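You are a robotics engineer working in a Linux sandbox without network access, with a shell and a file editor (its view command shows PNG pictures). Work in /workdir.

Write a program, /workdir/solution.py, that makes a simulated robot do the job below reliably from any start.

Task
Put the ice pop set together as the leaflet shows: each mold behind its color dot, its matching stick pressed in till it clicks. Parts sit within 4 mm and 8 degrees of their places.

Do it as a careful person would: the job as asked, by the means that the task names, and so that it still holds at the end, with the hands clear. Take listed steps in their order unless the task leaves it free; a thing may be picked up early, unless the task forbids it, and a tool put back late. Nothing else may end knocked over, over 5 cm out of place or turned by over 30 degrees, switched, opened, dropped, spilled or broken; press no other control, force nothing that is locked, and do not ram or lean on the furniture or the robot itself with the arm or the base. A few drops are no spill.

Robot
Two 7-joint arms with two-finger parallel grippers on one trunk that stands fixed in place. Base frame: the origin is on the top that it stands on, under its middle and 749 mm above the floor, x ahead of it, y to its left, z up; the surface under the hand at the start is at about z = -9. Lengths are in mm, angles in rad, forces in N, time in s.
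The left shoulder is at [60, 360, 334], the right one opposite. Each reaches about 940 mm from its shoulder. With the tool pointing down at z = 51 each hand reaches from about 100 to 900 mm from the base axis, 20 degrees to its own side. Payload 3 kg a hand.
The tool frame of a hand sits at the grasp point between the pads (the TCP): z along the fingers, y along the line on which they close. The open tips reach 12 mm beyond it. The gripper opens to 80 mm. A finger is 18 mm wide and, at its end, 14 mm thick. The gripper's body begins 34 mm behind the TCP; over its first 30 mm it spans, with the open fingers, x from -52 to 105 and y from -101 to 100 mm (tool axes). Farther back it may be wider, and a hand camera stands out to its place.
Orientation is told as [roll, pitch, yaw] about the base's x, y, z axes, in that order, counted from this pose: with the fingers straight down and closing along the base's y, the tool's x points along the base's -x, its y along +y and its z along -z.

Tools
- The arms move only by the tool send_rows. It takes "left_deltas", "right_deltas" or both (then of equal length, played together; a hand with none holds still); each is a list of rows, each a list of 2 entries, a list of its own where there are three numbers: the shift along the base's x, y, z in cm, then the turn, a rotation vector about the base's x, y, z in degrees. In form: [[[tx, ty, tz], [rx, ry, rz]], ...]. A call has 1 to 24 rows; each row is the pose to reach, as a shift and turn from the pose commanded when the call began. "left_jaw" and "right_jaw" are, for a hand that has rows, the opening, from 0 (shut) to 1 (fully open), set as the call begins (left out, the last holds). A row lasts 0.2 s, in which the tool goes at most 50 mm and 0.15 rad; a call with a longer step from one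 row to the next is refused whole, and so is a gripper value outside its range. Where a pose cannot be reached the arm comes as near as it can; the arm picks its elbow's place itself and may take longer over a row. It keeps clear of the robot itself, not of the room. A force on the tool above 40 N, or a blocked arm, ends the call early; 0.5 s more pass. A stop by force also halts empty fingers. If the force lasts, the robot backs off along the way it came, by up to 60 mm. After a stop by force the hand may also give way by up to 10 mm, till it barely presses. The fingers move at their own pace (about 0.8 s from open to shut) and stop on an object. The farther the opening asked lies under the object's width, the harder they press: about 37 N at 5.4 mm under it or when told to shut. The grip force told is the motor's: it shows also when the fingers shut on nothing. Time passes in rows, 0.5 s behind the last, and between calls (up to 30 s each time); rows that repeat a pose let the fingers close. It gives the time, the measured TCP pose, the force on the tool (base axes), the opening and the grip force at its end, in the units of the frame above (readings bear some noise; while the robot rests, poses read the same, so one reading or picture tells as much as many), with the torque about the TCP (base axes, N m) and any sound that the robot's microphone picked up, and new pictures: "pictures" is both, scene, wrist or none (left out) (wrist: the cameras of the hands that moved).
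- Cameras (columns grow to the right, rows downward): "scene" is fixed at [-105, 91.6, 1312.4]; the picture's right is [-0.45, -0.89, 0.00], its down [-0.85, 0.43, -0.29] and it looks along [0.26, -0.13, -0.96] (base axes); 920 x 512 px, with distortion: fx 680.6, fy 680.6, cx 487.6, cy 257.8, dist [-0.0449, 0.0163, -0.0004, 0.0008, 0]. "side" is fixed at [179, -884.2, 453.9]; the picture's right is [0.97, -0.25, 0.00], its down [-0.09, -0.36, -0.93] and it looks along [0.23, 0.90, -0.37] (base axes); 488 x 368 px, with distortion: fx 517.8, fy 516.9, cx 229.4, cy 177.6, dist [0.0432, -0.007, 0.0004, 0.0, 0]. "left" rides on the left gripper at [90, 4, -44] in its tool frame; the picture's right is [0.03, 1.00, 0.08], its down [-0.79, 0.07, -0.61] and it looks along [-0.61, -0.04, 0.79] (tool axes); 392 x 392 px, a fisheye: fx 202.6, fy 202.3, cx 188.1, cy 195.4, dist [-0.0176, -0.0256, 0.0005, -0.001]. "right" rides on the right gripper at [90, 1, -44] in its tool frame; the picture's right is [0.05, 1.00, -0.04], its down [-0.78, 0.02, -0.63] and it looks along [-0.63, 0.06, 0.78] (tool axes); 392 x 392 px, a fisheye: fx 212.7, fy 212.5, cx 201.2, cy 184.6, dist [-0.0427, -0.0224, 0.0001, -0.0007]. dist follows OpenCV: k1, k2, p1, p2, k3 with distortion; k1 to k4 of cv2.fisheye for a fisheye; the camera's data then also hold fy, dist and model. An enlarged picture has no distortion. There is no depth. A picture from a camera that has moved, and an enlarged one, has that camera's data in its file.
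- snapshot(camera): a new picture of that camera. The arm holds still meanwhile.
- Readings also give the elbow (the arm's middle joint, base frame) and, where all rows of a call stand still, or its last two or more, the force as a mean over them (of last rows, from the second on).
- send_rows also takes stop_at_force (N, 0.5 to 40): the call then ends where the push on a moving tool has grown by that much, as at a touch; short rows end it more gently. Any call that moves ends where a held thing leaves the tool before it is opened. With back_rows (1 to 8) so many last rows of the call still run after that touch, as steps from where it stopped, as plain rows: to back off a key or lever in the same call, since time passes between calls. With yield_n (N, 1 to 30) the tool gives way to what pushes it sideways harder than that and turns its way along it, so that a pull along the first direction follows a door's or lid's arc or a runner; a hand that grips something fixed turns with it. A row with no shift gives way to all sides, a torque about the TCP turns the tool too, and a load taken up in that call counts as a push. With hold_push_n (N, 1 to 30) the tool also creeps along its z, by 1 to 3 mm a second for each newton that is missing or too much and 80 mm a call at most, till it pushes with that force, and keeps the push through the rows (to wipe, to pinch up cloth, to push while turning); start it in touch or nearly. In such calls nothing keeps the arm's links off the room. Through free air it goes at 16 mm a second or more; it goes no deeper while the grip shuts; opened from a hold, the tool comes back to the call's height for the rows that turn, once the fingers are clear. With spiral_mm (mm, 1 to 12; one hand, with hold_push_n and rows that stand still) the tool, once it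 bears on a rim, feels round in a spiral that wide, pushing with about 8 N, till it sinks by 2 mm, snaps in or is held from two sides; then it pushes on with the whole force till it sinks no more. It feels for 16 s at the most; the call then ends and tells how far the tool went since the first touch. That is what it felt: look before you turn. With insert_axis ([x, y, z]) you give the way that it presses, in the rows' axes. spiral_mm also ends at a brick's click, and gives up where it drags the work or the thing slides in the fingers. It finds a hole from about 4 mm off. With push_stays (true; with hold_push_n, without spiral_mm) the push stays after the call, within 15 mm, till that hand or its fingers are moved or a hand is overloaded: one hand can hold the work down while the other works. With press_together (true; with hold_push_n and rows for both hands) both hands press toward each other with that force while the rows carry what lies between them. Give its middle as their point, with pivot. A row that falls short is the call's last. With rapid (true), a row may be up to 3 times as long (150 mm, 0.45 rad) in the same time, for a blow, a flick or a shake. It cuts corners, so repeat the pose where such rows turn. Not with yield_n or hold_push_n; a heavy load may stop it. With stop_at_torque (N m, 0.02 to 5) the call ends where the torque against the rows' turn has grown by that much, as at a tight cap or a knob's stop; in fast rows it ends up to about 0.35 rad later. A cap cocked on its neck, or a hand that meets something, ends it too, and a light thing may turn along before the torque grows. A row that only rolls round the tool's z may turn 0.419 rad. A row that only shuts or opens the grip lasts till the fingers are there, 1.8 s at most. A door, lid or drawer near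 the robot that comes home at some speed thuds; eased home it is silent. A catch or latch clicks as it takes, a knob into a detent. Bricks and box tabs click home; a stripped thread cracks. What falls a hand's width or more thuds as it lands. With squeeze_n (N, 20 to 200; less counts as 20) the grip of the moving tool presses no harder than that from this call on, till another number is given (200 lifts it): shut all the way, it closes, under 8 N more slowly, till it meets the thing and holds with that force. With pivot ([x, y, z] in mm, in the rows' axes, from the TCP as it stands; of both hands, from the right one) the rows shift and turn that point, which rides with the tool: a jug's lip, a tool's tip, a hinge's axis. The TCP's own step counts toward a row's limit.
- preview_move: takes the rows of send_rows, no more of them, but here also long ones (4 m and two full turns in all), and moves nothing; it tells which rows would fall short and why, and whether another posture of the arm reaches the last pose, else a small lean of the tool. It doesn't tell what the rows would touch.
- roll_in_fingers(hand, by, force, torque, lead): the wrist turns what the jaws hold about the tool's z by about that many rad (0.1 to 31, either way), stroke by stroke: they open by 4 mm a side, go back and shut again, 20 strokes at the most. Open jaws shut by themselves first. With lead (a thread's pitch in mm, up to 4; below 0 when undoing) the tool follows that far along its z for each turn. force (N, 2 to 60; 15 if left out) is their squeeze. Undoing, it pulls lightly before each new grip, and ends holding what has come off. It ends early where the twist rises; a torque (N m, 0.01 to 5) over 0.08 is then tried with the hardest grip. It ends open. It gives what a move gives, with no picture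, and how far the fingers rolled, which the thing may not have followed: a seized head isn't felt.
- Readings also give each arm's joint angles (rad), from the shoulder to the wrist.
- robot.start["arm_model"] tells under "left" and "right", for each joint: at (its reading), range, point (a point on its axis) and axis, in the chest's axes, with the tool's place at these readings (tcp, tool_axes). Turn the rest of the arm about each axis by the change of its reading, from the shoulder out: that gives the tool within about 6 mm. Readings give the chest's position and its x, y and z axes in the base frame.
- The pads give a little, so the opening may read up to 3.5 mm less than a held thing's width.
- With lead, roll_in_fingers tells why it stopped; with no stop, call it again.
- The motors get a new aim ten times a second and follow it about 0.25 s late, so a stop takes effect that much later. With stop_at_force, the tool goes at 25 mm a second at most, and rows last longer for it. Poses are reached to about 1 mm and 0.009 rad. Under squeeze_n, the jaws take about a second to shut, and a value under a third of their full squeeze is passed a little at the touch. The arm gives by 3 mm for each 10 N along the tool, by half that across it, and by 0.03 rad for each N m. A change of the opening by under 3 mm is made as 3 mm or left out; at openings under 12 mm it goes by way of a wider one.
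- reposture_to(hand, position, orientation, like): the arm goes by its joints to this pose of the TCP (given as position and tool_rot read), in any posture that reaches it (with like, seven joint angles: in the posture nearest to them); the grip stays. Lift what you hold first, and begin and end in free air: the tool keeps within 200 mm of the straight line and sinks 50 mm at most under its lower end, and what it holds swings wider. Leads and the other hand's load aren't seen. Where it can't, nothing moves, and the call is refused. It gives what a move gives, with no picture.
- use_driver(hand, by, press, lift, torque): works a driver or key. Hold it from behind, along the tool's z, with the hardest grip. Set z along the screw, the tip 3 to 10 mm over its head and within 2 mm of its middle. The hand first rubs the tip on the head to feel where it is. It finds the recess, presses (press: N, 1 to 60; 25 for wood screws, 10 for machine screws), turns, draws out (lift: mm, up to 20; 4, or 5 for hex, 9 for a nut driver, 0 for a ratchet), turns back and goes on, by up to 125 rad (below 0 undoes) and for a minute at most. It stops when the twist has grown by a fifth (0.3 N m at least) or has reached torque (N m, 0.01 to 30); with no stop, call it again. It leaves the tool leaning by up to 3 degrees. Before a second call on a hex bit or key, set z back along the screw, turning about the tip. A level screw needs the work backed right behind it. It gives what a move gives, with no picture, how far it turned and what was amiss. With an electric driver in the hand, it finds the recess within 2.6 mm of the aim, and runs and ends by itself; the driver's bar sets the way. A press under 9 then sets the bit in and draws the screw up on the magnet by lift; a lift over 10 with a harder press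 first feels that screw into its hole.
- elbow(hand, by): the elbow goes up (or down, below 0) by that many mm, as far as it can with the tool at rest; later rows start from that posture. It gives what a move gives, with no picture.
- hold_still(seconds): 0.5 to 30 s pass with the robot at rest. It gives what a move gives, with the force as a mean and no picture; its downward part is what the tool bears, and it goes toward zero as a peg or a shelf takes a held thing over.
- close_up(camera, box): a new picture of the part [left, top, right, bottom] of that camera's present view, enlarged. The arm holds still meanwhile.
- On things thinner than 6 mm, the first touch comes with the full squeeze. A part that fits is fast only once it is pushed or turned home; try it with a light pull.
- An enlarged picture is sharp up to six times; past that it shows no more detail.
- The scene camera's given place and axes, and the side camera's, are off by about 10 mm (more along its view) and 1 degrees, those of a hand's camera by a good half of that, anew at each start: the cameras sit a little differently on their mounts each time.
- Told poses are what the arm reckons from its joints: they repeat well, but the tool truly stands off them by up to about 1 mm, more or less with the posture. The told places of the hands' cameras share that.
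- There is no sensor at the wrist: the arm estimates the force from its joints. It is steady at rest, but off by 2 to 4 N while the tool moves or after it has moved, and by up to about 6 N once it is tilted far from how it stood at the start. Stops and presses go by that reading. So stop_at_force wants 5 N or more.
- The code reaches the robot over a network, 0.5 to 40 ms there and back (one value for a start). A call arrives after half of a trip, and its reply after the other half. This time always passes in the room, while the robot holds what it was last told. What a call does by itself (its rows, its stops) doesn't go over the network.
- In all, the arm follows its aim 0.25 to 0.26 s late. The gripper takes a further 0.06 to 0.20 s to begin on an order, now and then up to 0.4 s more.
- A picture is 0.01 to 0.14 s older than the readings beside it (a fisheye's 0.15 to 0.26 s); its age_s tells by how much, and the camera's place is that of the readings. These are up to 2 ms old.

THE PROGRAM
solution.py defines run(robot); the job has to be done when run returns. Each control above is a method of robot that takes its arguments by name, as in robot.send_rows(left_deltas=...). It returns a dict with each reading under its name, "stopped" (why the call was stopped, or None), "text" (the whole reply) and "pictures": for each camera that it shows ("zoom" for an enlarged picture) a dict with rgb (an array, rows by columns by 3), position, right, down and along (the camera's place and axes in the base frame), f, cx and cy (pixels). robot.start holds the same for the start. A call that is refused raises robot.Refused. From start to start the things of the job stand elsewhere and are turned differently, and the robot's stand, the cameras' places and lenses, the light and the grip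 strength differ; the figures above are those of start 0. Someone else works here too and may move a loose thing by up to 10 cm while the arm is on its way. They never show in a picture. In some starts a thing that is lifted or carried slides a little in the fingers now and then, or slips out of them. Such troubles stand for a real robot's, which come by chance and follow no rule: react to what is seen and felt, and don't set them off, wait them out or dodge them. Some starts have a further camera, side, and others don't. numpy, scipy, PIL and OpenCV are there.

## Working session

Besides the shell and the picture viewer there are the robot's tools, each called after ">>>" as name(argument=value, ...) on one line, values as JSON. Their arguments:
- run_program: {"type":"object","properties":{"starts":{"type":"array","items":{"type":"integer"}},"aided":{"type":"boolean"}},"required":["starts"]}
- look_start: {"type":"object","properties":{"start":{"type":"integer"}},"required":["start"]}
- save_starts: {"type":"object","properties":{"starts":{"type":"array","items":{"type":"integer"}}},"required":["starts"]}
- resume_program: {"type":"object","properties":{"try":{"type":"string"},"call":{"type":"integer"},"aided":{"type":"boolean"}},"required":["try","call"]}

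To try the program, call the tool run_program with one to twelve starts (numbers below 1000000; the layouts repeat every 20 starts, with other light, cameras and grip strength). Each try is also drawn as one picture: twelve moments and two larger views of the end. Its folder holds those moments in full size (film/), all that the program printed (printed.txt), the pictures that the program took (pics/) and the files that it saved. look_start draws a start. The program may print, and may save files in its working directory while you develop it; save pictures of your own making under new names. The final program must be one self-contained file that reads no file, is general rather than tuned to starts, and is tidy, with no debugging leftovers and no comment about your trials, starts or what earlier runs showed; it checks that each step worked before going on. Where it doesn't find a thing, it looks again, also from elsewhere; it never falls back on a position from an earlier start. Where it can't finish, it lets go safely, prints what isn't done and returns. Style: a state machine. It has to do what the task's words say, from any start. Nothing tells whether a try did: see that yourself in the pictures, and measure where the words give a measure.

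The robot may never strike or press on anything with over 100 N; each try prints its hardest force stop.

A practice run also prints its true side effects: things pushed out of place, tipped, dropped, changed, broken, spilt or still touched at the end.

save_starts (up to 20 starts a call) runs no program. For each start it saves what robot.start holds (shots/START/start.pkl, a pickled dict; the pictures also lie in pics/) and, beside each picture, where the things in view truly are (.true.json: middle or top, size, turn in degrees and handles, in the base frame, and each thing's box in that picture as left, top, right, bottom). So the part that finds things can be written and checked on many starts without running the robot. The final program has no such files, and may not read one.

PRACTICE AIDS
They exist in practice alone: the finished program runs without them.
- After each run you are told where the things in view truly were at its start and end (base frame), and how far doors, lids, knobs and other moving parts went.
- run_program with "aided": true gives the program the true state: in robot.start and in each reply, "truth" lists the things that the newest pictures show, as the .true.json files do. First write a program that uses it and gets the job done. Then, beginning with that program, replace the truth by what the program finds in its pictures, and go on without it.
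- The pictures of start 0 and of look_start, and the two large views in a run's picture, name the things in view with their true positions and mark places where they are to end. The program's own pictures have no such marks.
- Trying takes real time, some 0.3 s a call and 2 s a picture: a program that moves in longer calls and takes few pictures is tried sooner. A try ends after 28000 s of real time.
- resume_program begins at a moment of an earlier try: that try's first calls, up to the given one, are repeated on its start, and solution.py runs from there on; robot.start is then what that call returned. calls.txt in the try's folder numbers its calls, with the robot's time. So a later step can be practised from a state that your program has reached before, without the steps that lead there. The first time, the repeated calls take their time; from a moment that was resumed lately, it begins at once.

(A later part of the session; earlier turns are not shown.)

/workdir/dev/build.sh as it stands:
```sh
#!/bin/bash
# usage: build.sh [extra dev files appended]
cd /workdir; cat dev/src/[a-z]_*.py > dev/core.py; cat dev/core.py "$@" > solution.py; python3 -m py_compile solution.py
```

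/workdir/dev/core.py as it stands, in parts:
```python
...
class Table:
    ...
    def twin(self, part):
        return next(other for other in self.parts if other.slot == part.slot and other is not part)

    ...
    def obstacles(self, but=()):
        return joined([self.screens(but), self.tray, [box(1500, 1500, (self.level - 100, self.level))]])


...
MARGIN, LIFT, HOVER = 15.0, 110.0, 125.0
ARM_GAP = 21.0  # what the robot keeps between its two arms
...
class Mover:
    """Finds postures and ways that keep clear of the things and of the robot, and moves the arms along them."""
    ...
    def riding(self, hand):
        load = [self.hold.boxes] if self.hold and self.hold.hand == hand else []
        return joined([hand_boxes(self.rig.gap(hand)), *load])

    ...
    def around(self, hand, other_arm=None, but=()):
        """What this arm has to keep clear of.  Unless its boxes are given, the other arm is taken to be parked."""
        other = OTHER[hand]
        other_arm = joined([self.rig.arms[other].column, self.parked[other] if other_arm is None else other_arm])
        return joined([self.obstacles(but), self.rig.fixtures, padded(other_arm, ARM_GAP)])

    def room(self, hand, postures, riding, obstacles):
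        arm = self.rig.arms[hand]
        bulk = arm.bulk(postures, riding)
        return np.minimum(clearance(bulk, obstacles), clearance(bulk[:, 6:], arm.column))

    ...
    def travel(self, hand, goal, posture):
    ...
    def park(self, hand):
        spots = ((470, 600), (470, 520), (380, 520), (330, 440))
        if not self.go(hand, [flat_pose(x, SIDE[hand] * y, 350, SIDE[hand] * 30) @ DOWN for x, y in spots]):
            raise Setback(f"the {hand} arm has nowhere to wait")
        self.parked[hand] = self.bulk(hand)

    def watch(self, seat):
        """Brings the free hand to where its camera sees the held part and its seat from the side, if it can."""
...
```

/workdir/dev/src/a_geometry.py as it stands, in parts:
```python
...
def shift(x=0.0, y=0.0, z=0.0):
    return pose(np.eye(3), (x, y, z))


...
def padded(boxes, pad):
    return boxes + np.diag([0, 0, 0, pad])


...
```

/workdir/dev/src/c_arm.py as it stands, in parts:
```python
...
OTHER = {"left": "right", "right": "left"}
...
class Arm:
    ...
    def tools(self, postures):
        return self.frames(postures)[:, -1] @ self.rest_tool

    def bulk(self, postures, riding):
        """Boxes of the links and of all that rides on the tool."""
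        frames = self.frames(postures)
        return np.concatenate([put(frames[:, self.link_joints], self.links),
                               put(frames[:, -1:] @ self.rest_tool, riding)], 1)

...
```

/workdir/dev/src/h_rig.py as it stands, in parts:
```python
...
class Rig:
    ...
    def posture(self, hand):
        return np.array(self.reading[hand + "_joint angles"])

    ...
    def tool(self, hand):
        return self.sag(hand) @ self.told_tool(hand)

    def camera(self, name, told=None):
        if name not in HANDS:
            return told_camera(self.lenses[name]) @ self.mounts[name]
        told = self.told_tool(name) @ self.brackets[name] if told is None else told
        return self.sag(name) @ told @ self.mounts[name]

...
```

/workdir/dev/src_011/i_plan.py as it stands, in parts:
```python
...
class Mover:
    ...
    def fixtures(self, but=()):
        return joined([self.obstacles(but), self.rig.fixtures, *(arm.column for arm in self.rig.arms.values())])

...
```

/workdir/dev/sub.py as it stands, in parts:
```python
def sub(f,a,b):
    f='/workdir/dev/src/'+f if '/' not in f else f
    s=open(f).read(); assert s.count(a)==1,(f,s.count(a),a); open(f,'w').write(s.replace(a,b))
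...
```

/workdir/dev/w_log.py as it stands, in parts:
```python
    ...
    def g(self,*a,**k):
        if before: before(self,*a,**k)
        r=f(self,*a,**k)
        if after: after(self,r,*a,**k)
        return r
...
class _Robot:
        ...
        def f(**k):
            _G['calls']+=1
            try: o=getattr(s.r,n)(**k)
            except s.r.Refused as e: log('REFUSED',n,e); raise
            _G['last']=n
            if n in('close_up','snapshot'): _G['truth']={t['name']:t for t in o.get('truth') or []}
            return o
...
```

```bash
cd /workdir/dev/src; cat k_job.py
```

```text
# ---------------------------------------------------------------- the state machine

TOUCH, FIRM_PUSH = 8.0, 31.0
SQUEEZE = {"mold": 25, "stick": 200}
MOST_SETBACKS = 10
# (yaw, roll, pitch, distance, squint) of a hand's views of a spot
VIEWPOINTS = ((50, 0, 0, 250, 40), (0, 0, 30, 250, 35), (0, 35, 0, 250, 30), (-75, 0, 0, 250, 40),
              (-90, 35, 0, 250, 18), (0, 0, 0, 300, 20), (100, 0, 0, 300, 20), (-40, 20, 15, 300, 30))


class State(Enum):
    CALIBRATE = auto()
    SURVEY = auto()
    CHOOSE = auto()
    SEARCH = auto()
    APPROACH = auto()
    PICK = auto()
    ROUTE = auto()
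    HAND_OVER = auto()
    LAY_DOWN = auto()
    CARRY = auto()
    SET_IN = auto()
    PRESS = auto()
    REALIGN = auto()
    CHECK = auto()
    INSPECT = auto()
    RECOVER = auto()
    FINISH = auto()
    DONE = auto()


class Job:
    """Each state is the method of its name, which returns the next state or raises a Setback."""

    def __init__(self, robot):
        self.rig = Rig(robot)
        self.mover = Mover(self.rig, lambda but: np.array([box(1500, 1500, (-100, 130))]))
        self.table = self.eyes = self.part = None
        self.attempt = self.meeting = None
        self.watchers = []
        self.setbacks = 0

    def run(self):
        state = State.CALIBRATE
        while state is not State.DONE:
            try:
                state = getattr(self, state.name.lower())()
            except (Setback, self.rig.robot.Refused) as trouble:
                print(f"{self.part or 'the set'}, {state.name.lower()}: {trouble}")
                state = self.after_setback(state)
        self.report()

    def after_setback(self, state):
        if state is State.FINISH:
            return State.DONE
        if state in (State.APPROACH, State.PICK) and self.attempt:
            self.part.failed.append(self.attempt)
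        (self if self.part is None or state in (State.SURVEY, State.RECOVER) else self.part).setbacks += 1
        hopeless = self.setbacks >= MOST_SETBACKS or self.mover.hold and self.part.setbacks >= 2 * MOST_SETBACKS
        return State.FINISH if hopeless else State.RECOVER

    def report(self):
        undone = [str(part) for part in self.table.parts if not part.placed] if self.table else ["the whole set"]
        print(f"Not done: {', '.join(undone)}." if undone else "All molds are in the stand and all sticks have clicked.")

    # ------------------------------------------------------------ steps that several states use

    def views_of(self, hand, spot, margin):
        """Yields views of a spot from those viewpoints that the hand can get to."""
        self.rig.open(hand, FULL_GAP)
        for yaw, roll, pitch, distance, squint in VIEWPOINTS:
            axes = turn(X, -SIDE[hand] * roll) @ turn(Y, pitch) @ turn(Z, SIDE[hand] * yaw) @ DOWN
            if self.mover.go(hand, [viewpoint(self.rig, hand, spot, axes, distance, squint)]):
                self.rig.settle(hand)
                yield self.rig.look(hand, [spot], margin)

    def look_round(self, spot, margin, count):
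        """So many views of a spot from different sides, or as many as the hands can get."""
        views = []
        for hand in sorted(HANDS, key=lambda hand: abs(norm(spot - self.rig.arms[hand].points[0]) - 600)):
            if len(views) < count:
                self.mover.park(OTHER[hand])
                views += itertools.islice(self.views_of(hand, spot, margin), count - len(views))
        return views

    def park_both(self):
        for hand in sorted(HANDS, key=lambda hand: -SIDE[hand] * self.rig.tool(hand)[1, 3]):
            self.mover.park(hand)

    def find_leaflet(self, level):
        view = self.rig.look("scene", np.r_[grid((300, 750), (-450, 450), [0]), grid([750], (-300, 300), [265])])
        return put(find_panel(view, LEAFLET_SHEET, shift(480, 0, level), 240, 40)[1], LEAFLET_BOXES)

    def first_sightings(self):
        """Yields what one view after another shows of the stand, the scene camera's first."""
        centre = np.array([320.0, 0, STAND_HEIGHT])
        yield sight_stand(self.rig.look("scene", grid((90, 560), (-250, 250), [30])), centre, 300)
        for spot in centre + grid((-60, 60), (-100, 100), [0]):
            yield sight_stand(self.rig.look("scene", [spot], 200), spot, 220)
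        for hand in HANDS:
            for view in self.views_of(hand, centre + 60 * SIDE[hand] * Y, 220):
                yield sight_stand(view, centre, 300)
            self.mover.park(hand)

    def holds(self, hand, grasp):
        return max(grasp.width - 7, 1.0) < self.rig.gap(hand) < grasp.width + 4

    def check_hold(self):
        if not self.holds(self.mover.hold.hand, self.mover.hold.grasp):
            raise Setback("it left the fingers")

    def held_pose(self):
        return self.rig.tool(self.mover.hold.hand) @ self.mover.hold.held

    def measure_hold(self, cameras):
        self.check_hold()
        middle = carry(self.held_pose(), self.part.shape.middle)
        if not self.eyes.measure_hold(self.mover.hold, [self.rig.look(name, [middle], 62) for name in cameras]):
            raise Setback("it doesn't sit in the fingers as it should")

    def seated_tool(self):
        return nearest_way_round(self.table.seat(self.part), self.held_pose()) @ inv(self.mover.hold.held)

    def seats(self):
        return [self.table.seat(self.part) @ turn(Z, way) for way in (0, 180)]

    def look_at_stand(self, name, points, margin):
        view, hold = self.rig.look(name, points, margin), self.mover.hold
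        if hold:
            view.blinds = joined([view.blinds, put(self.rig.tool(hold.hand), padded(hold.boxes, 1.5))])
        return view

    def take_aim(self):
        """Sees from two sides how the part sits in the hand and, for a stick, where exactly its mold is."""
        hand, mold = self.mover.hold.hand, self.table.twin(self.part)
        self.watchers = [hand, OTHER[hand]] if self.mover.watch(self.table.seat(self.part)) else [hand]
        self.rig.settle(self.watchers[-1])
        self.measure_hold(self.watchers)
        if self.part.kind == "mold":
            return True
        views = [self.look_at_stand(name, [mold.pose[:3, 3]], 60) for name in self.watchers]
        place, support = self.eyes.refit(mold, self.table.seat(mold), views, SLOTTED, 4)
        if support > 0.6:
            self.table.note(mold, place)
        return support > 0.3

    def let_go(self):
        """Opens the hand that holds the part and draws it clear."""
        self.table.note(self.part, self.held_pose())
        hold, self.mover.hold = self.mover.hold, None
        self.rig.open(hold.hand, hold.grasp.width + 10)
        self.rig.slide(hold.hand, self.rig.aim(hold.hand) @ shift(z=-20), pace=10)
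        self.rig.slide(hold.hand, shift(z=LIFT - 20) @ self.rig.aim(hold.hand), rest=2)

    def put_down_here(self):
        """Lowers the held part straight down till it touches something, and lets go of it."""
        hand = self.mover.hold.hand
        drop = corners(put(self.rig.tool(hand), self.mover.riding(hand)))[:, 2].min() - self.table.level
        self.rig.slide(hand, shift(z=-drop) @ self.rig.tool(hand), pace=4, stop_at_force=6)
        self.let_go()

    def reach_for(self):
        self.attempt = None
        _, hand, grasp, posture = self.mover.plan_pick(self.part, self.part.pose, self.table.seat(self.part))
        if hand is None:
            raise Setback("no hand can get at it")
        self.attempt = hand, grasp
        self.mover.park(OTHER[hand])
        self.rig.open(hand, grasp.opening)
        self.mover.travel(hand, self.part.pose @ grasp.tool @ shift(z=-LIFT), posture)
        return hand, grasp

    def verify(self, part, views):
        """Raises a Setback unless the part is seen in its seat."""
        seat, place = self.table.seat(part), self.eyes.at_seat(part, views)
        part.placed = place is not None and within(place, seat, 3.5, 6)
        if place is None:
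            part.pose = None
            raise Setback("it isn't in its place")
        self.table.note(part, seat if part.placed else place)
        if not part.placed:
            raise Setback("it doesn't sit right")

    # ------------------------------------------------------------ the states

    def calibrate(self):
        """Finds the stand, and from its dots how the cameras truly sit."""
        rig, mover = self.rig, self.mover
        rig.forget_calibration()
        for hand in HANDS:
            rig.slide(hand, shift(z=max(350 - rig.tool(hand)[2, 3], 0)) @ rig.tool(hand))
        self.park_both()
        leaflet = padded(self.find_leaflet(0), 25)
        mover.obstacles = lambda but: joined([leaflet, [box(1500, 1500, (-100, 115))]])
        first = next(filter(None, self.first_sightings()), None)
        if first is None:
            raise Setback("the stand is not to be seen")
        stand, scale = lay_over(DOTS, first.places)
        shots = [("scene", None, first)] if first.view.name == "scene" else []
        for hand in HANDS:
            mover.park(OTHER[hand])
            sightings = (sight_stand(view, stand[:3, 3], 150, first.hues) for view in self.views_of(hand, stand[:3, 3], 110))
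            own = [(hand, rig.twists(hand), seen) for seen in itertools.islice(filter(None, sightings), 4)]
            if len(own) < 3:
                raise Setback(f"the {hand} hand's camera saw too little of the stand")
            shots += own
        stand, scale, rig.mounts, rig.offsets, miss = calibrate(shots, stand, scale)
        if miss > 0.25:
            raise Setback("the views of the stand disagree")
        hues = {}
        for name in rig.whites:
            own = [seen for camera, _, seen in shots if camera == name] or [first]
            rig.whites[name] = np.median([seen.white for seen in own], axis=0)
            shifts = [(seen.hues - first.hues + 180) % 360 - 180 for seen in own if len(seen.slots) == len(SLOTS)]
            hues[name] = first.hues + np.median(shifts or [0.0], axis=0)
        self.table = Table(stand, scale, name_colors(first.hues))
        self.eyes = Eyes(rig, self.table, hues)
        mover.obstacles = self.table.obstacles
        self.table.leaflet = leaflet
        return State.SURVEY

    def survey(self):
        """Looks over the whole table with the arms out of the way."""
        table, eyes = self.table, self.eyes
        self.park_both()
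        table.leaflet = self.find_leaflet(table.level)
        if not eyes.find_stand(self.rig.look("scene", [table.stand[:3, 3]], 230)):
            hand = OTHER[self.mover.hold.hand] if self.mover.hold else HANDS[0]
            if not any(map(eyes.find_stand, self.views_of(hand, table.stand[:3, 3], 220))):
                raise Setback("the stand is not to be seen")
            self.mover.park(hand)
        centres = [np.array([340.0, y, 0]) for y in (260, -260)]
        views = [self.rig.look("scene", centre + grid((-270, 270), (-310, 310), [30])) for centre in centres]
        held = self.mover.hold and self.mover.hold.part
        for part in sorted(table.parts, key=lambda part: part.pose is None):
            if part.placed or part is held or part.pose is not None and table.in_its_mold(part, part.pose):
                continue
            for view, centre in zip(views, centres):
                place = eyes.search(part, [view], centre, 400)
                if place is not None and all(norm(carry(place, part.shape.middle) - spot) > 15 for spot in part.mirages):
                    table.note(part, place)
                    break
        molds = [part.middle for part in table.parts if part.kind == "mold" and part.pose is not None and not part.placed]
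        if molds:
            score, frame, scale = find_panel(views[0], TRAY_RIM, shift(*np.median(molds, 0)[:2], table.level), 130, 45, 0.2)
            if score > 0.5:
                table.note_tray(frame, scale)
        return State.ROUTE if held else State.CHOOSE

    def choose(self):
        """Takes up the next part in the leaflet's order, once it is known where all parts are."""
        waiting = [part for part in self.table.parts if not part.placed and part.setbacks < MOST_SETBACKS]
        self.part = next((part for part in waiting if part.pose is None), None)
        if self.part:
            return State.SEARCH
        ready = [part for part in waiting if part.kind == "mold" or self.table.twin(part).placed]
        self.part = min(ready, key=lambda part: (part.step, part.setbacks), default=None)
        return State.APPROACH if self.part else State.INSPECT

    def search(self):
        """Looks for a lost part with the hands' cameras, from several sides at each spot, the likeliest spots first."""
        part, table = self.part, self.table
        kin = [other.last_seen for other in table.parts if other.kind == part.kind and other.last_seen is not None]
        hint = part.last_seen if part.last_seen is not None else np.median(kin or [table.stand[:3, 3]], axis=0)
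        spots = grid((230, 450), (-400, -200, 0, 200, 400), [0])
        for spot in (hint, *spots[np.argsort(norm(spots - hint, axis=1))]):
            spot = np.r_[spot[:2], table.level + 50]
            views = self.look_round(spot, 170, 4)
            places = itertools.chain([self.eyes.at_seat(part, views)] if len(views) > 1 else [],
                                     (self.eyes.search(part, pair, spot, 260) for pair in itertools.combinations(views, 2)))
            for place in (place for place in places if place is not None):
                place, support = self.eyes.refit(part, place, views, LOOSE, 5)
                if support > 0.55:
                    table.note(part, place)
                    return State.CHOOSE
        part.setbacks += MOST_SETBACKS // 2
        raise Setback("it is nowhere to be seen")

    def approach(self):
        """Brings a hand over the part and takes a close look at it and its neighbours."""
        part, table = self.part, self.table
        hand, _ = self.reach_for()
        self.attempt = None
        self.rig.settle(hand)
        view = self.rig.look(hand, [part.middle], 110)
        for other in table.parts:
            if other is not part and other.pose is not None and not other.placed and norm(other.middle - part.middle) < 130:
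                place, support = self.eyes.refit(other, other.pose, [view])
                if support > 0.65:
                    table.note(other, place)
        place, support = self.eyes.refit(part, part.pose, [view])
        if support < 0.75:
            found = self.eyes.search(part, [view], part.middle, 200)
            if found is not None and self.eyes.refit(part, found, [view])[1] > max(support, 0.55):
                place = found
            elif support < 0.55:
                part.mirages.append(part.middle)
                part.pose = None
                raise Setback("it isn't where it was")
        moved = not within(place, part.pose, 15, 20)
        table.note(part, place)
        if moved:
            raise Setback("it lies otherwise than it was seen")
        return State.PICK

    def pick(self):
        part, rig = self.part, self.rig
        hand, grasp = self.reach_for()
        if not rig.slide(hand, part.pose @ grasp.tool @ shift(z=-50), rest=2):
            raise Setback("the hand didn't get down to it")
        place, support = self.eyes.refit(part, part.pose, [rig.look(hand, [part.middle], 65)], reach=5)
        if support < 0.5 or not within(place, part.pose, 5, 6):
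            raise Setback("it isn't where it was a moment ago")
        self.table.note(part, place)
        tool = place @ grasp.tool
        rig.slide(hand, tool @ shift(z=-38))
        rig.slide(hand, tool, pace=8, stop_at_force=TOUCH)
        if not within(tool, rig.tool(hand), 3.5, 4):
            raise Setback("the fingers met something on their way")
        rig.shut(hand, SQUEEZE[part.kind])
        if not self.holds(hand, grasp):
            rig.open(hand, grasp.opening)
            raise Setback("the fingers didn't get hold of it")
        self.mover.hold = Hold(hand, part, grasp, inv(grasp.tool))
        part.pose, part.mirages, part.failed = None, [], []
        if self.table.in_its_mold(part, place):
            return State.REALIGN
        rig.slide(hand, shift(z=25) @ tool, pace=10)
        rig.slide(hand, shift(z=LIFT) @ tool, pace=20)
        return State.ROUTE

    def route(self):
        """Decides how the held part gets on: to its seat, into the other hand, or down on the table."""
        mover, hold, part = self.mover, self.mover.hold, self.part
        self.check_hold()
        wanted = part.setbacks < MOST_SETBACKS and (part.kind == "mold" or self.table.twin(part).placed)
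        if wanted and hold.grasp.top and mover.plan_set_down(self.seats(), HOVER):
            return State.CARRY
        giving, gap = inv(hold.held), self.rig.gap(hold.hand)
        takers = [grasp for grasp in takeovers(part, giving, gap, top=True)
                  if wanted and mover.setting_in(OTHER[hold.hand], part, grasp, self.table.seat(part)) < DETOUR]
        if not takers and (lying_rest(part, giving) @ giving)[2, 2] > STEEP:
            takers = takeovers(part, giving, gap, top=False)
        self.meeting = takers and mover.plan_handover(takers)
        return State.HAND_OVER if self.meeting else State.LAY_DOWN

    def hand_over(self):
        rig, mover, hold = self.rig, self.mover, self.mover.hold
        place, grasp, giver_posture, taker_posture = self.meeting
        giver, taker = hold.hand, OTHER[hold.hand]
        mover.park(taker)
        mover.travel(giver, place @ inv(hold.held), giver_posture)
        self.check_hold()
        rig.open(taker, grasp.opening)
        mover.travel(taker, place @ grasp.tool @ shift(z=-70), taker_posture)
        rig.settle(taker)
        self.measure_hold(HANDS)
        tool = self.held_pose() @ grasp.tool
        if not within(tool, place @ grasp.tool, 25, 20):
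            raise Setback("it has shifted in the fingers")
        rig.slide(taker, tool @ shift(z=-40))
        if not rig.slide(taker, tool, pace=8, stop_at_force=TOUCH):
            raise Setback("the other hand didn't get to it")
        rig.shut(taker, SQUEEZE[self.part.kind])
        if not self.holds(taker, grasp):
            rig.open(taker, grasp.opening)
            raise Setback("the other hand didn't get hold of it")
        mover.hold = Hold(taker, self.part, grasp, inv(grasp.tool))
        rig.open(giver, hold.grasp.width + 16)
        rig.slide(giver, rig.aim(giver) @ shift(z=-80), pace=20, rest=2)
        self.measure_hold(HANDS)
        return State.ROUTE

    def lay_down(self):
        mover, hold, part = self.mover, self.mover.hold, self.part
        options = mover.plan_set_down(mover.free_places(self.table.level), LIFT)
        if not options:
            raise Setback("there is no place to lay it down")
        good = (option for option in options if mover.plan_pick(part, option[0], self.table.seat(part))[0] < DETOUR)
        place, posture = next(good, options[0])
        tool = place @ inv(hold.held)
        mover.park(OTHER[hold.hand])
        mover.travel(hold.hand, shift(z=LIFT) @ tool, posture)
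        self.rig.slide(hold.hand, shift(z=45) @ tool, pace=20)
        self.rig.slide(hold.hand, shift(z=-2) @ tool, pace=4, stop_at_force=6)
        self.check_hold()
        self.let_go()
        part.setbacks += 1
        return State.CHOOSE

    def carry(self):
        """Takes the part over its seat and sees where the stand is now."""
        hold, stand = self.mover.hold, self.table.stand
        seat, posture = self.mover.plan_set_down(self.seats(), HOVER)[0]
        self.mover.park(OTHER[hold.hand])
        self.mover.travel(hold.hand, shift(z=HOVER) @ seat @ inv(hold.held), posture)
        self.rig.settle(hold.hand)
        self.check_hold()
        if not self.eyes.refit_stand(self.look_at_stand(hold.hand, [stand[:3, 3]], 125)):
            raise Setback("the stand isn't where it was")
        return State.SET_IN if within(stand, self.table.stand, 5, 4) else State.ROUTE

    def set_in(self):
        """Lowers a mold into its slot, or a stick's blade into its mold."""
        rig, hand = self.rig, self.mover.hold.hand
        if not self.take_aim():
            mold = self.table.twin(self.part)
            mold.placed, mold.pose = False, None
            raise Setback("its mold isn't in the stand")
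        entry, depth = (55, -1) if self.part.kind == "mold" else (70, 42)
        rig.slide(hand, shift(z=HOVER - 20) @ self.seated_tool(), pace=10)
        goal = shift(z=depth) @ self.seated_tool()
        if rig.slide(hand, shift(z=entry) @ self.seated_tool(), pace=10, stop_at_force=TOUCH):
            rig.slide(hand, goal, pace=5, stop_at_force=TOUCH)
        self.check_hold()
        if not within(goal, rig.tool(hand), 6, 5):
            raise Setback("it met something on its way in")
        if self.part.kind == "stick":
            return State.PRESS
        self.let_go()
        return State.CHECK

    def press(self):
        """Presses the stick, a little farther each time, till it has clicked and bears on the rim."""
        rig, hand, part = self.rig, self.mover.hold.hand, self.part
        home, clicks = self.seated_tool(), rig.clicks
        rig.slide(hand, shift(z=4) @ home, pace=4, stop_at_force=TOUCH)
        for height in np.arange((rig.tool(hand) - home)[2, 3] - 2, -30, -2):
            enough = FIRM_PUSH / 2 if rig.clicks > clicks else FIRM_PUSH
            if not rig.slide(hand, shift(z=height) @ home, rest=1) or rig.force(hand)[2] > enough:
                break
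        part.clicked |= rig.clicks > clicks
        rig.slide(hand, shift(z=0.5) @ rig.tool(hand), pace=5)
        if part.clicked:
            self.let_go()
            return State.CHECK
        part.setbacks += 1
        if part.setbacks >= MOST_SETBACKS:
            raise Setback("it doesn't click")
        return State.REALIGN

    def realign(self):
        """Eases a stick just off its mold's rim, so little that a mold which comes along stays in its slot."""
        rig, hand = self.rig, self.mover.hold.hand
        self.check_hold()
        rig.slide(hand, shift(z=12) @ rig.tool(hand), pace=5)
        self.take_aim()
        rig.slide(hand, shift(z=14) @ self.seated_tool(), pace=3, stop_at_force=TOUCH)
        return State.PRESS

    def check(self):
        """Looks whether the part sits as it should."""
        seat = self.table.seat(self.part)[:3, 3]
        self.eyes.refit_stand(self.rig.look(self.watchers[0], [self.table.stand[:3, 3]], 125))
        self.verify(self.part, [self.rig.look(name, [seat], 65) for name in self.watchers])
        return State.CHOOSE

    def inspect(self):
        """Looks the finished set over once more."""
        views = self.look_round(self.table.stand[:3, 3] + SEAT_HEIGHT * Z, 125, 4)
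        if not any([self.eyes.refit_stand(view) for view in views]):
            raise Setback("the stand isn't where it was")
        for part in self.table.parts:
            if part.placed and (part.kind == "stick" or not self.table.twin(part).placed):
                self.part = part
                self.verify(part, views)
        self.part = None
        return State.FINISH

    def recover(self):
        """Draws both hands clear, and has the table looked at anew."""
        rig, hold = self.rig, self.mover.hold
        for hand in HANDS:
            rig.settle(hand)
        if hold and not self.holds(hold.hand, hold.grasp):
            hold.part.last_seen = carry(self.held_pose(), hold.part.shape.middle)
            self.mover.hold = None
        elif hold and self.table.in_its_mold(hold.part, self.held_pose()):
            self.put_down_here()
        hold = self.mover.hold
        for hand in sorted(HANDS, key=lambda hand: bool(hold and hold.hand == hand)):
            if apart(*map(rig.tool, HANDS))[0] < 90:
                rig.slide(hand, rig.tool(hand) @ shift(z=-70), pace=15)
            rise = (self.table.level if self.table else 0) + (210 if hold else 160) - rig.tool(hand)[2, 3]
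            if rise > 0:
                rig.slide(hand, shift(z=rise) @ rig.tool(hand), pace=15)
        return State.SURVEY if self.table else State.CALIBRATE

    def finish(self):
        if self.mover.hold:
            self.put_down_here()
        self.park_both()
        return State.DONE


def run(robot):
    Job(robot).run()
```

```bash
cd /workdir/dev; cat w_log.py; cat fake.py; cat vw.py; cat sub.py
```

```text
# ======================= DEV WRAPPER =======================
import builtins, pickle, time, os
np.set_printoptions(precision=1,suppress=True,linewidth=170)
_LOG=open('log.txt','w'); _G={'n':0,'truth':{},'job':None}
os.makedirs('v',exist_ok=True)
def log(*a):
    _LOG.write('%6.1f '%(_G['job'].rig.reading['t'] if _G['job'] else 0)+' '.join(map(str,a))+'\n'); _LOG.flush()
def print(*a):
    log('PRINT',*a); _G['p']=_G.get('p',0)+1
    if a[0].startswith(('Not done','All molds')): builtins.print(_G['p']-1,'setbacks;',*a)
    elif _G['p']>=CAP: _G['job'].setbacks=99
CAP=10
def _wrap(cls,name,after=None,before=None):
    f=getattr(cls,name)
    def g(self,*a,**k):
        if before: before(self,*a,**k)
        r=f(self,*a,**k)
        if after: after(self,r,*a,**k)
        return r
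    setattr(cls,name,g)
for _s in State:
    if _s is not State.DONE: _wrap(Job,_s.name.lower(),before=lambda self,n=_s.name:log('==',n,self.part,'call',_G['calls']))
class _Robot:
    def __init__(s,r): s.r=r; s.start=r.start; s.Refused=r.Refused; _G['calls']=0
    def __getattr__(s,n):
        def f(**k):
            _G['calls']+=1
            try: o=getattr(s.r,n)(**k)
            except s.r.Refused as e: log('REFUSED',n,e); raise
            _G['last']=n
            if n in('close_up','snapshot'): _G['truth']={t['name']:t for t in o.get('truth') or []}
            return o
        return f
def _note(self,r,hand,aim,o):
    extra=[l for l in o['text'].split('\n') if not l.startswith(('t:','left_','right_','chest','left joints','right joints','stops so far'))]
    if not r or extra or _G['last']!='reposture_to' and (norm(self.force(hand))>6 or o[hand+'_grasp_force']>5):
        log('   ',_G['last'][:4],hand,self.told_tool(hand)[:3,3],'off',(self.told_tool(hand)-aim)[:3,3],'gap',self.gap(hand),'F',self.force(hand),'' if r else 'NOT REACHED',o['stopped'] or '',extra or '')
_wrap(Rig,'note',_note)
def _swing(self,r,hand,goal,q):
    if abs(self.posture(hand)-q).max()>0.3: log('    posture off',hand,q,self.posture(hand))
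_wrap(Rig,'swing',_swing)
def _look(self,v,name,*a,**k):
    _G['n']+=1; v.n=_G['n']; v.truth=_G['truth']; j=_G['job']; tb=j.table; h=j.mover.hold
    pickle.dump(dict(name=name,png=cv2.imencode('.png',(v.rgb*self.whites[name]).round().astype('u1'))[1],f=v.focal,cx=v.middle[0],cy=v.middle[1],camera=v.camera,white=self.whites[name],blinds=v.blinds,truth=v.truth,
        tools={x:self.tool(x) for x in HANDS},hold=h and (h.hand,str(h.part),h.held),part=str(j.part),
        table=tb and dict(stand=tb.stand,scale=tb.scale,leaflet=tb.leaflet,tray=tb.tray,hues=j.eyes.hues,parts=[(p.color,p.pose,p.home,p.placed) for p in tb.parts])),open('v/%03d.pkl'%v.n,'wb'))
_wrap(Rig,'look',_look)
def _err(part,place,view):
    t=view.truth.get(f'{part.color} ice pop {part.kind}')
    return '' if not t or place is None else 'ERR %s tilt %.0f/%d'%(carry(place,part.shape.middle)-t['centre'],np.degrees(np.arccos(np.clip(place[2,2],-1,1))),t['tilt'])
_fit=fit
def fit(shape,guess,sights,*a,**k):
    r=_fit(shape,guess,sights,*a,**k); _G.setdefault('sup',[]).append(round(float(r[1]),2)); _G['views']=[s.view for s in sights]; return r
def _sup(): return _G.pop('sup',[])
_wrap(Eyes,'refit',lambda s,r,part,guess,views,*a,**k:log('  refit',part,[v.n for v in views],_sup(),np.array(apart(guess,r[0])),_err(part,r[0],views[0])))
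_wrap(Eyes,'search',lambda s,r,part,views,*a,**k:log('  search',part,[v.n for v in views],max(_sup(),default=0),None if r is None else carry(r,part.shape.middle),_err(part,r,views[0])))
def _mh(s,r,hold,views):
    d=hold.held@hold.grasp.tool; log('  hold',hold.hand,[v.n for v in _G['views']],_sup(),d[:3,3],np.degrees(spin(d)),_err(hold.part,s.rig.tool(hold.hand)@hold.held,_G['views'][0]))
_wrap(Eyes,'measure_hold',_mh)
def _st(s,r,view):
    t=view.truth.get('ice pop stand'); S=s.table.stand
    log('  stand',view.n,r,_sup(),S[:3,3],round(np.degrees(spin(S)[2]),1),t and ('TRUE',t['centre'][:2],t['yaw']) or '')
_wrap(Eyes,'refit_stand',_st); _wrap(Eyes,'find_stand',_st)
_wrap(Mover,'plan_pick',lambda s,r,part,place,seat:log('  plan',part,'cost %.1f'%r[0],r[1],r[2] and ('z %.0f w %.0f open %.0f tilt %.0f'%(r[2].tool[2,3],r[2].width,r[2].opening,np.degrees(np.arccos(min(1,-(place@r[2].tool)[2,2]))))),r[3]))
_wrap(Mover,'watch',lambda s,r,seat:log('  watch',r,(s.rig.camera(OTHER[s.hold.hand])-seat)[:3,3]@s.rig.tool(s.hold.hand)[:3,:3]))
_cal=calibrate
def calibrate(*a):
    r=_cal(*a); log('  calibrated',[n[0]+str(len(s.slots)) for n,_,s in a[0]],r[0][:3,3],round(r[1],3),'rms %.3f'%r[4]); return r
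def run(robot):
    t=time.process_time(); _G['job']=Job(_Robot(robot)); _G['job'].run(); log('cpu',round(time.process_time()-t),'pictures',_G['n'],'calls',_G['calls'])
from data import *
import json
COL=['yellow','orange','red','purple','blue','green']
def truth(n):
    N={}
    for f in glob.glob(f'/workdir/shots/{n}/pics/*.true.json'):
        for t in json.load(open(f))['things']: N[t['name']]=t
    return N
class FR:
    class Refused(Exception): pass
    def __init__(s,n): s.start=pickle.load(open(f'/workdir/shots/{n}/start.pkl','rb'))
class FakeRig(Rig):
    n=0
    def told_tool(s,h): return s.arms[h].tools(s.posture(h)[None])[0]
    def swing(s,h,g,q): s.reading[h+'_joint angles']=q; s.n+=1
    def slide(s,h,g,**k):
        q,ok=s.arms[h].solve(g[None],s.posture(h)[None]); s.reading[h+'_joint angles']=q[0]
        if not ok[0]: print('SLIDE FAIL')
    def open(s,h,g): s.reading[h+'_finger_gap']=g
def world(n):
    T=truth(n); st=T['ice pop stand']; sc=st['size'][0]/216
    tb=Table(flat_pose(*st['centre'][:2],st['foot_top_z'][1],st['yaw']),sc,COL)
    l=T['leaflet']; tb.leaflet=put(flat_pose(*l['centre'][:2],tb.level,l['yaw']+90)@shift(-96),LEAFLET_BOXES)
    if 'mold tray' in T: t=T['mold tray']; tb.note_tray(flat_pose(*t['centre'][:2],tb.level,t['yaw']+90),t['size'][0]/270)
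    for p in tb.parts:
        t=T[f'{p.color} ice pop {p.kind}']; tb.note(p,flat_pose(*t['centre'],t['yaw'])@turn(X,t['tilt'])@shift(*-p.shape.middle))
    rig=FakeRig(FR(n)); return tb,rig,Mover(rig,tb.obstacles)
def do(tb,rig,mv,p):
    o=''; s=tb.seat(p); seats=[s,s@turn(Z,180)]
    for rep in range(3):
        c,h,g,q=mv.plan_pick(p,p.pose,s)
        if h is None: raise Setback('no grasp')
        tool=p.pose@g.tool; mv.park(OTHER[h]); rig.open(h,g.opening)
        mv.travel(h,tool@shift(z=-LIFT),q); [rig.slide(h,tool@shift(z=-d)) for d in (55,0)]; rig.open(h,g.width)
        room=clearance(put(tool,hand_boxes(g.opening))[None],mv.fixtures([p]))[0]
        o+=h[0].upper()
        if c>(5.5 if g.top else 9): o+='(c%.1f t%.0f z%.0f r%.0f w%.0f)'%(c,np.degrees(np.arccos(-tool[2,2])),g.tool[2,3]/tb.scale,room,g.width)
        mv.hold=Hold(h,p,g,inv(g.tool)); p.pose=None; [rig.slide(h,shift(z=d)@tool) for d in (55,LIFT)]
        for _ in range(3):
            if g.top and (r:=mv.plan_set_down(seats,HOVER)):
                pl,q=r[0]; mv.travel(h,shift(z=HOVER)@pl@g.tool,q)
                room=clearance(put(pl@g.tool,hand_boxes(g.width+8))[None],mv.fixtures([p,tb.twin(p)]))[0]
                if room<6: o+=' in%.0f'%room
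                mv.hold=None; p.pose=pl; return o
            G=takeovers(p,g.tool,g.width,True); r=None
            if G and mv.setting_in(OTHER[h],p,G[0],s)<DETOUR: r=mv.plan_handover(G)
            if r is None and (lying_rest(p,g.tool)@g.tool)[2,2]>STEEP: r=mv.plan_handover(takeovers(p,g.tool,g.width,False)); o+=' SIDE'
            if r is None:
                r=mv.plan_set_down(mv.free_places(tb.level),LIFT)
                if not r: raise Setback(o+' no place')
                for pl,q in r:
                    if mv.plan_pick(p,pl,s)[0]<DETOUR: break
                mv.travel(h,shift(z=LIFT)@pl@g.tool,q); mv.hold=None; tb.note(p,pl); o+=' RELAY%s '%pl[:2,3].round(); break
            H,g2,qg,qt=r; k=OTHER[h]; mv.travel(h,H@g.tool,qg); rig.open(k,g2.opening); mv.travel(k,H@g2.tool@shift(z=-70),qt); rig.slide(k,H@g2.tool); rig.open(k,g2.width)
            rig.open(h,g.opening); rig.slide(h,H@g.tool@shift(z=-80)); mv.hold=Hold(k,p,g2,inv(g2.tool)); mv.park(h); h,g=k,g2
    return o+' FAILED'
if __name__=='__main__':
  for n in eval(sys.argv[1]):
    tb,rig,mv=world(n); t0=time.time(); out=[]
    for h in HANDS: mv.park(h)
    for p in tb.parts:
        try: out.append(p.color[0]+':'+do(tb,rig,mv,p))
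        except Setback as e: out.append(f'{p} !! {e}'); mv.hold=None; p.pose=tb.seat(p)
    print(n,' | '.join(o for o in out if len(o)>2),'swings',rig.n,round(time.time()-t0),'s',flush=True)
"""load dumped views: import vw; v,tb,eyes=vw.load('011_start6',12)"""
import sys,pickle,types
sys.path.insert(0,'/workdir/dev')
from core import *
import core
np.set_printoptions(precision=2,suppress=True,linewidth=170)
def load(run,n):
    d=pickle.load(open(f'/workdir/runs/{run}/v/{n:03d}.pkl','rb'))
    rgb=cv2.imdecode(d['png'],1)
    v=View(d['name'],dict(rgb=rgb,f=d['f'],cx=d['cx'],cy=d['cy']),d['camera'],d['white'],d['blinds']); v.d=d; v.raw=rgb; v.n=n
    t=d['table']; tb=eyes=None
    if t:
        tb=Table(t['stand'],t['scale'],[p[0] for p in t['parts'][:6]]); tb.leaflet=t['leaflet']; tb.tray=t['tray']
        for p,q in zip(tb.parts,t['parts']):
            p.pose,p.home,p.placed=q[1:4]
        eyes=Eyes(None,tb,t['hues'])
        tb.by={str(p):p for p in tb.parts}
    return v,tb,eyes
def draw(v,items,size=640,crop=None):
    im=v.raw[...,::-1].copy(); k=size/max(im.shape[:2]); x0=y0=0
    if crop is not None:
        px=v.pixels(np.array(crop[0])); r=crop[1]*v.focal/v.depth(np.array(crop[0]))
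        x0,y0=px-r; k=size/(2*r)
        im=cv2.warpAffine(im,np.array([[k,0,-k*x0],[0,k,-k*y0]]),(size,size),flags=cv2.INTER_CUBIC)
    else: im=cv2.warpAffine(im,np.array([[k,0,0],[0,k,0.]]),(size,size),flags=cv2.INTER_AREA)
    for shape,place,col in items:
        if place is None: continue
        pts,_=outline(v,[carry(place,p) for p in shape.pieces],200)
        for p in (v.pixels(pts)-(x0,y0))*k:
            if abs(p).max()<5000: cv2.circle(im,tuple(np.round(p*8).astype(int)),6,col,-1,cv2.LINE_AA,3)
    cv2.putText(im,f"{v.n} {v.name} {v.d['part']}",(4,16),0,0.55,(255,0,255),2)
    return im
def show(ims,cols=3,out='/workdir/dev/v.jpg'):
    ims=list(ims); cols=min(cols,len(ims))
    while len(ims)%cols: ims.append(np.zeros_like(ims[0]))
    cv2.imwrite(out,np.vstack([np.hstack(ims[i:i+cols]) for i in range(0,len(ims),cols)]),[1,88])
def known(v,tb):
    if not tb: return []
    it=[(p.shape,p.pose,(0,0,0)) for p in tb.parts]+[(tb.stand_shape,tb.stand,(255,0,0))]
    h=v.d['hold']
    if h: it.append((tb.by[h[1]].shape,v.d['tools'][h[0]]@h[2],(255,255,0)))
    return it
if __name__=='__main__':
    run=sys.argv[1]; ims=[]; a=[x for x in sys.argv[2:] if x.isdigit()]
    for n in a:
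        v,tb,e=load(run,int(n)); ims.append(draw(v,[] if 'raw' in sys.argv else known(v,tb),800 if len(a)<3 else 520 if len(a)<7 else 400))
    show(ims,2 if len(a) in(2,4) else 3 if len(a)<7 else 4)
def sub(f,a,b):
    f='/workdir/dev/src/'+f if '/' not in f else f
    s=open(f).read(); assert s.count(a)==1,(f,s.count(a),a); open(f,'w').write(s.replace(a,b))
def between(f,a,b,new):
    f='/workdir/dev/src/'+f if '/' not in f else f
    s=open(f).read(); i=s.index(a); j=s.index(b,i+1) if b else len(s); open(f,'w').write(s[:i]+new+s[j:])
```

```bash
cd /workdir/dev; cat data.py | head -20; python3 - <<'E'
from sub import *
F='/workdir/dev/fake.py'
sub(F,"mv.fixtures([p]))[0]","mv.around(h,but=[p]))[0]")
sub(F,"mv.fixtures([p,tb.twin(p)]))[0]","mv.around(h,but=[p,tb.twin(p)]))[0]")
sub(F,"pl,q=r[0]; mv.travel(h,shift(z=HOVER)@pl@g.tool,q)","pl,q=r[0]; mv.park(OTHER[h]); mv.travel(h,shift(z=HOVER)@pl@g.tool,q)\n                if not mv.watch(s): o+=' NOWATCH'\n                else:\n                    e=(rig.camera(OTHER[h])-s)[:3,3]@rig.tool(h)[:3,:3]; a=np.degrees(np.arctan2(abs(e[0]),abs(e[1])))\n                    if a>35: o+=' w%.0f'%a")
E
./build.sh dev/w_log.py; (timeout 560 python3 fake.py "range(0,10)" > /tmp/f0.txt 2>&1 &  timeout 560 python3 fake.py "range(10,20)" > /tmp/f1.txt 2>&1; wait); cat /tmp/f0.txt /tmp/f1.txt
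```

```text
import sys,pickle,time,glob; sys.path.insert(0,'/workdir/dev')
from core import *
from mont import montage
np.set_printoptions(precision=2,suppress=True,linewidth=160)
def mkview(e,white=np.ones(3)):
    return View(e["name"],dict(rgb=e['rgb'],f=e['f'],cx=e['cx'],cy=e['cy']),e['camera'],white,e.get('blinds',np.zeros((0,4,4))))
def survey(run):
    E=pickle.load(open(run+'/views.pkl','rb')); T={t['name']:t for t in pickle.load(open(run+'/truth.pkl','rb'))}
    seen=sight_stand(mkview(E[2]),np.array([320,0,42.]),280); S,sc=lay_over(DOTS,seen.places); shots=[('scene',None,seen)]
    for e in E[4:]:
        r=sight_stand(mkview(e),S[:3,3],150,seen.hues)
        if r: shots.append((e['name'],e['twists'],r))
    return E,T,shots,calibrate(shots,S,sc)
if __name__=='__main__':
  for run in sorted(glob.glob('runs/010_*')):
    t=time.time(); E,T,shots,(S,sc,M,O,rms)=survey(run); st=T['ice pop stand']
    print(run,[n[0]+str(len(s.slots)) for n,_,s in shots],len(E)-4,'err',S[:3,3]-[*st['centre'][:2],st['foot_top_z'][1]],round(np.degrees(spin(S)[2])-st['yaw'],1),'sc',round(sc,4),np.array(st['size'])/sc,np.array(T['red ice pop mold']['size'])/sc,np.array(T['red ice pop stick']['size'])/sc,'rms',round(rms,3))
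    pickle.dump((S,sc,M,O,{n:s.white for n,_,s in shots},shots[0][2].hues),open(run+'/cal.pkl','wb'))
0 y:L | o:L(c9.2 t4 z-44 r1 w42) | r:R | purple mold !! R(c18.5 t11 z-43 r5 w42) no place | b:R | g:L(c11.5 t19 z-29 r2 w43) | y:R | o:R | r:R | p:R | b:R | g:R swings 85 47 s
1 y:L(c12.3 t4 z-44 r3 w42) w39 | o:R(c18.2 t11 z-53 r4 w41) RELAY[ 560. -410.] R | r:L(c19.1 t41 z-59 r5 w41) RELAY[543. 384.] L | p:L(c18.2 t41 z-21 r5 w43) RELAY[514. 405.] L | blue mold !! the right arm has no free way | green mold !! the right arm has no free way | yellow stick !! the right arm has no free way | orange stick !! the right arm has no free way | r:R | p:R | b:R | g:R swings 75 89 s
2 y:L | o:L | r:R | p:L | b:L | g:L | y:R | o:R | r:L(c8.0 t30 z19 r7 w21) | p:R | b:L(c18.7 t30 z26 r6 w21) RELAY[575. 425.] L | g:L swings 118 58 s
3 y:L(c16.5 t11 z-24 r4 w45) RELAY[477. 471.] L | o:L | r:R | p:L(c17.2 t41 z-23 r6 w45) RELAY[391. 434.] L | b:L | g:R | yellow stick !! no grasp | o:R(c16.6 t45 z25 r17 w12) RELAY[ 459. -419.] R | r:L | p:R | b:R(c17.4 t45 z25 r9 w22) RELAY[ 468. -342.] R(c7.1 t45 z19 r7 w22) | g:R(c5.6 t30 z19 r11 w22) swings 110 69 s
4 y:L | o:L | r:L(c17.4 t26 z-42 r4 w44) RELAY[574. 402.] L | p:L(c17.8 t26 z-42 r3 w44) RELAY[615. 425.] L | b:L | g:L | y:R | o:L | r:R | p:R | b:L | g:R swings 103 56 s
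5 y:L | o:L | r:R(c10.5 t11 z-63 r5 w38) | p:L(c9.4 t19 z-27 r4 w41) | b:R(c12.2 t4 z-54 r2 w39) | g:L(c10.3 t4 z-54 r2 w39) | y:R | o:R | r:R | p:R | b:R | g:R swings 112 49 s
6 y:L | o:R | r:R | p:R(c10.6 t11 z-63 r6 w42) | b:L | g:L | y:L | o:L | r:R w44 | p:R | b:R w44 | g:R w40 swings 93 48 s
7 y:L | o:R(c10.1 t4 z-44 r3 w42) | r:R(c18.7 t26 z-24 r5 w43) RELAY[ 587. -365.] R | p:L(c19.9 t41 z-19 r2 w43) RELAY[564. 437.] L w38 | b:L(c12.1 t19 z-29 r1 w43) w37 | green mold !! the right arm has no free way | y:R | o:R | r:R | p:R | b:L | g:L swings 103 80 s
8 y:L | o:L | r:R | p:R(c9.8 t11 z-65 r3 w43) | b:L | g:R(c10.4 t4 z-44 r2 w44) | y:L | o:R | r:R(c18.3 t45 z27 r4 w13) RELAY[357. 308.] L | p:L | b:R | g:R swings 99 45 s
10 y:L | o:L | r:L | p:L | b:L | g:L | y:R | o:R | r:L(c8.0 t30 z19 r5 w23) w38 | p:R | b:R | g:R swings 95 40 s
SLIDE FAIL
11 y:L | o:L | r:R | p:L(c10.0 t4 z-54 r5 w41) | b:L | g:R | y:R | o:R | r:L | p:R | b:R | g:R swings 106 42 s
12 y:L w45 | o:L | r:R | p:R | b:L | g:L | y:R | o:R | r:R | p:L w40 | b:R | g:R w35 swings 99 47 s
13 y:L | o:L | r:R | p:R | b:L | g:R(c11.8 t4 z-44 r1 w45) | y:R | o:R | r:R | p:R | b:R | g:R swings 109 47 s
14 y:R | o:L | r:L(c10.6 t4 z-44 r6 w41) | purple mold !! the right arm has no free way | b:R | g:L(c10.1 t4 z-44 r1 w41) w43 | y:R | o:R | r:R | p:R | b:R w43 | g:R swings 90 53 s
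15 y:R(c11.7 t4 z-44 r2 w40) | orange mold !! the left arm has no free way | red mold !! the left arm has no free way | purple mold !! the left arm has no free way | b:L | g:L | y:L | o:L | red stick !! the left arm has no free way | purple stick !! the left arm has no free way | blue stick !! the left arm has no free way | green stick !! the left arm has no free way swings 47 79 s
16 y:L | o:L | r:R | p:L | blue mold !! the right arm has no free way | green mold !! the right arm has no free way | y:R | o:L | r:L(c6.7 t0 z19 r8 w21) | p:L(c9.7 t30 z19 r3 w21) | blue stick !! the left arm has no free way | green stick !! the left arm has no free way swings 71 78 s
17 y:R | o:L | r:R | p:L(c17.8 t41 z-21 r6 w43) RELAY[525. 416.] L | b:L | g:L | y:R | o:R | r:R | p:R | b:R | g:R swings 94 52 s
18 y:L | o:L | r:R | p:L(c9.8 t19 z-45 r3 w42) | b:L(c9.9 t4 z-44 r2 w42) | g:L | y:L | o:R | r:R | p:R | b:R | g:R swings 103 45 s
```

```bash
cd /workdir/dev; python3 - <<'E'
from sub import *
F='/workdir/dev/fake.py'
sub(F,"except Setback as e: out.append(f'{p} !! {e}');","except Setback as e:\n            import traceback; fr=traceback.extract_tb(e.__traceback__); out.append(f'{p} !! {e} '+str([(f.name,f.lineno) for f in fr[1:-2]])+(DBG.pop() if DBG else ''))\n            if len(sys.argv)>2: break\n           ")
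sub(F,"def world(n):","""DBG=[]
_route=Mover.route
def route(s,h,goal):
    try: return _route(s,h,goal)
    except Setback:
        nodes=np.array([s.rig.posture(h),goal]); o=''
        for nm,ob in (('things',s.obstacles(())),('fix',s.rig.fixtures),('other',padded(s.bulk(OTHER[h]),ARM_GAP))): o+=' %s %s'%(nm,s.room(h,nodes,s.riding(h),ob))
        DBG.append('\\n  '+o+'\\n  '+str(nodes)+' tools '+str(s.rig.arms[h].tools(nodes)[:,:3,3].ravel())+' other '+str(s.rig.tool(OTHER[h])[:3,3])+str(s.rig.posture(OTHER[h]))); raise
Mover.route=route
def world(n):""")
E
(timeout 560 python3 fake.py "[1,7,9,19]" x > /tmp/f0.txt 2>&1 &  timeout 560 python3 fake.py "[14,15,16]" x > /tmp/f1.txt 2>&1; wait); cat /tmp/f0.txt /tmp/f1.txt
```

```text
1 y:L(c12.3 t4 z-44 r3 w42) w39 | o:R(c18.2 t11 z-53 r4 w41) RELAY[ 560. -410.] R | r:L(c19.1 t41 z-59 r5 w41) RELAY[543. 384.] L | p:L(c18.2 t41 z-21 r5 w43) RELAY[514. 405.] L | blue mold !! the right arm has no free way [('do', 42), ('park', 1123), ('go', 1117), ('travel', 1096)]
   things [30. 30.] fix [30. 30.] other [23.77 30.  ]
  [[ 1.26 -0.2  -0.01  2.68 -0.    0.67  0.89]
 [-0.5  -0.23 -0.03  2.28 -0.01  1.09 -0.  ]] tools [ 188.78   27.38  202.14  470.   -600.    350.  ] other [ 321.17 -110.08  261.46][ 1.03  0.33 -0.01  1.77  0.11  1.52 -2.94] swings 58 49 s
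7 y:L | o:R(c10.1 t4 z-44 r3 w42) | r:R(c18.7 t26 z-24 r5 w43) RELAY[ 587. -365.] R | p:L(c19.9 t41 z-19 r2 w43) RELAY[564. 437.] L w38 | b:L(c12.1 t19 z-29 r1 w43) w37 | green mold !! the right arm has no free way [('do', 42), ('park', 1123), ('go', 1117), ('travel', 1096)]
   things [30. 30.] fix [30. 30.] other [18.64 30.  ]
  [[ 1.05 -0.23  0.03  2.68  0.01  0.69  0.67]
 [-0.55 -0.23  0.02  2.28  0.    1.09 -0.01]] tools [ 249.33   -2.05  208.49  470.   -600.    350.  ] other [408.02 -97.4  266.31][ 0.43  0.48  0.53  1.61 -0.04  1.56 -2.7 ] swings 64 50 s
9 y:R(c10.6 t4 z-44 r2 w43) | o:R | r:R(c17.5 t11 z-53 r4 w42) RELAY[498. 223.] L | p:L(c20.0 t41 z-47 r2 w42) RELAY[533. 319.] L | b:R(c9.1 t4 z-54 r3 w42) | g:R(c10.9 t4 z-44 r2 w43) | y:R | orange stick !! no grasp [] swings 90 41 s
19 y:L | o:L | red mold !! the left arm has no free way [('do', 42), ('park', 1123), ('go', 1117), ('travel', 1096)]
   things [30. 30.] fix [15.97 30.  ] other [30. 30.]
  [[ 1.39 -0.41  0.23  2.61 -0.48  1.    1.87]
 [-0.5  -0.23 -0.03  2.28 -0.01  1.09 -0.  ]] tools [110.84 -34.59 299.47 470.   600.   350.  ] other [368.39 -38.17 212.88][ 0.81 -0.12  0.    2.55  0.    0.71 -0.8 ] swings 32 24 s
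14 y:R | o:L | r:L(c10.6 t4 z-44 r6 w41) | purple mold !! the right arm has no free way [('do', 42), ('park', 1123), ('go', 1117), ('travel', 1096)]
   things [30. 30.] fix [30. 30.] other [18.46 30.  ]
  [[ 1.18 -0.12 -0.01  2.6  -0.    0.66  0.95]
 [-0.5  -0.23 -0.03  2.28 -0.01  1.09 -0.  ]] tools [ 227.63   39.    196.94  470.   -600.    350.  ] other [366.11 -90.13 253.2 ][ 0.95  0.36 -0.01  1.74  0.08  1.52 -3.  ] swings 39 20 s
15 y:R(c11.7 t4 z-44 r2 w40) | orange mold !! the left arm has no free way [('do', 42), ('park', 1123), ('go', 1117), ('travel', 1096)]
   things [30. 30.] fix [30. 30.] other [30. 30.]
  [[ 1.26 -0.   -0.01  2.45  0.    0.69  0.75]
 [-0.5  -0.23 -0.03  2.28 -0.01  1.09 -0.  ]] tools [208.22 -94.37 200.43 470.   600.   350.  ] other [343.7   40.17 260.99][ 0.45  0.22  0.51  1.96 -0.02  1.47 -2.95] swings 11 8 s
16 y:L | o:L | r:R | p:L | blue mold !! the right arm has no free way [('do', 42), ('park', 1123), ('go', 1117), ('travel', 1096)]
   things [30. 30.] fix [30. 30.] other [18.74 30.  ]
  [[ 1.16 -0.38  0.06  2.84  0.03  0.69  0.89]
 [-0.55 -0.23  0.02  2.28  0.    1.09 -0.01]] tools [ 183.34  -28.53  206.14  470.   -600.    350.  ] other [ 324.64 -161.17  264.85][ 0.63  0.53  0.53  1.54 -0.08  1.6  -2.75] swings 46 26 s
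```

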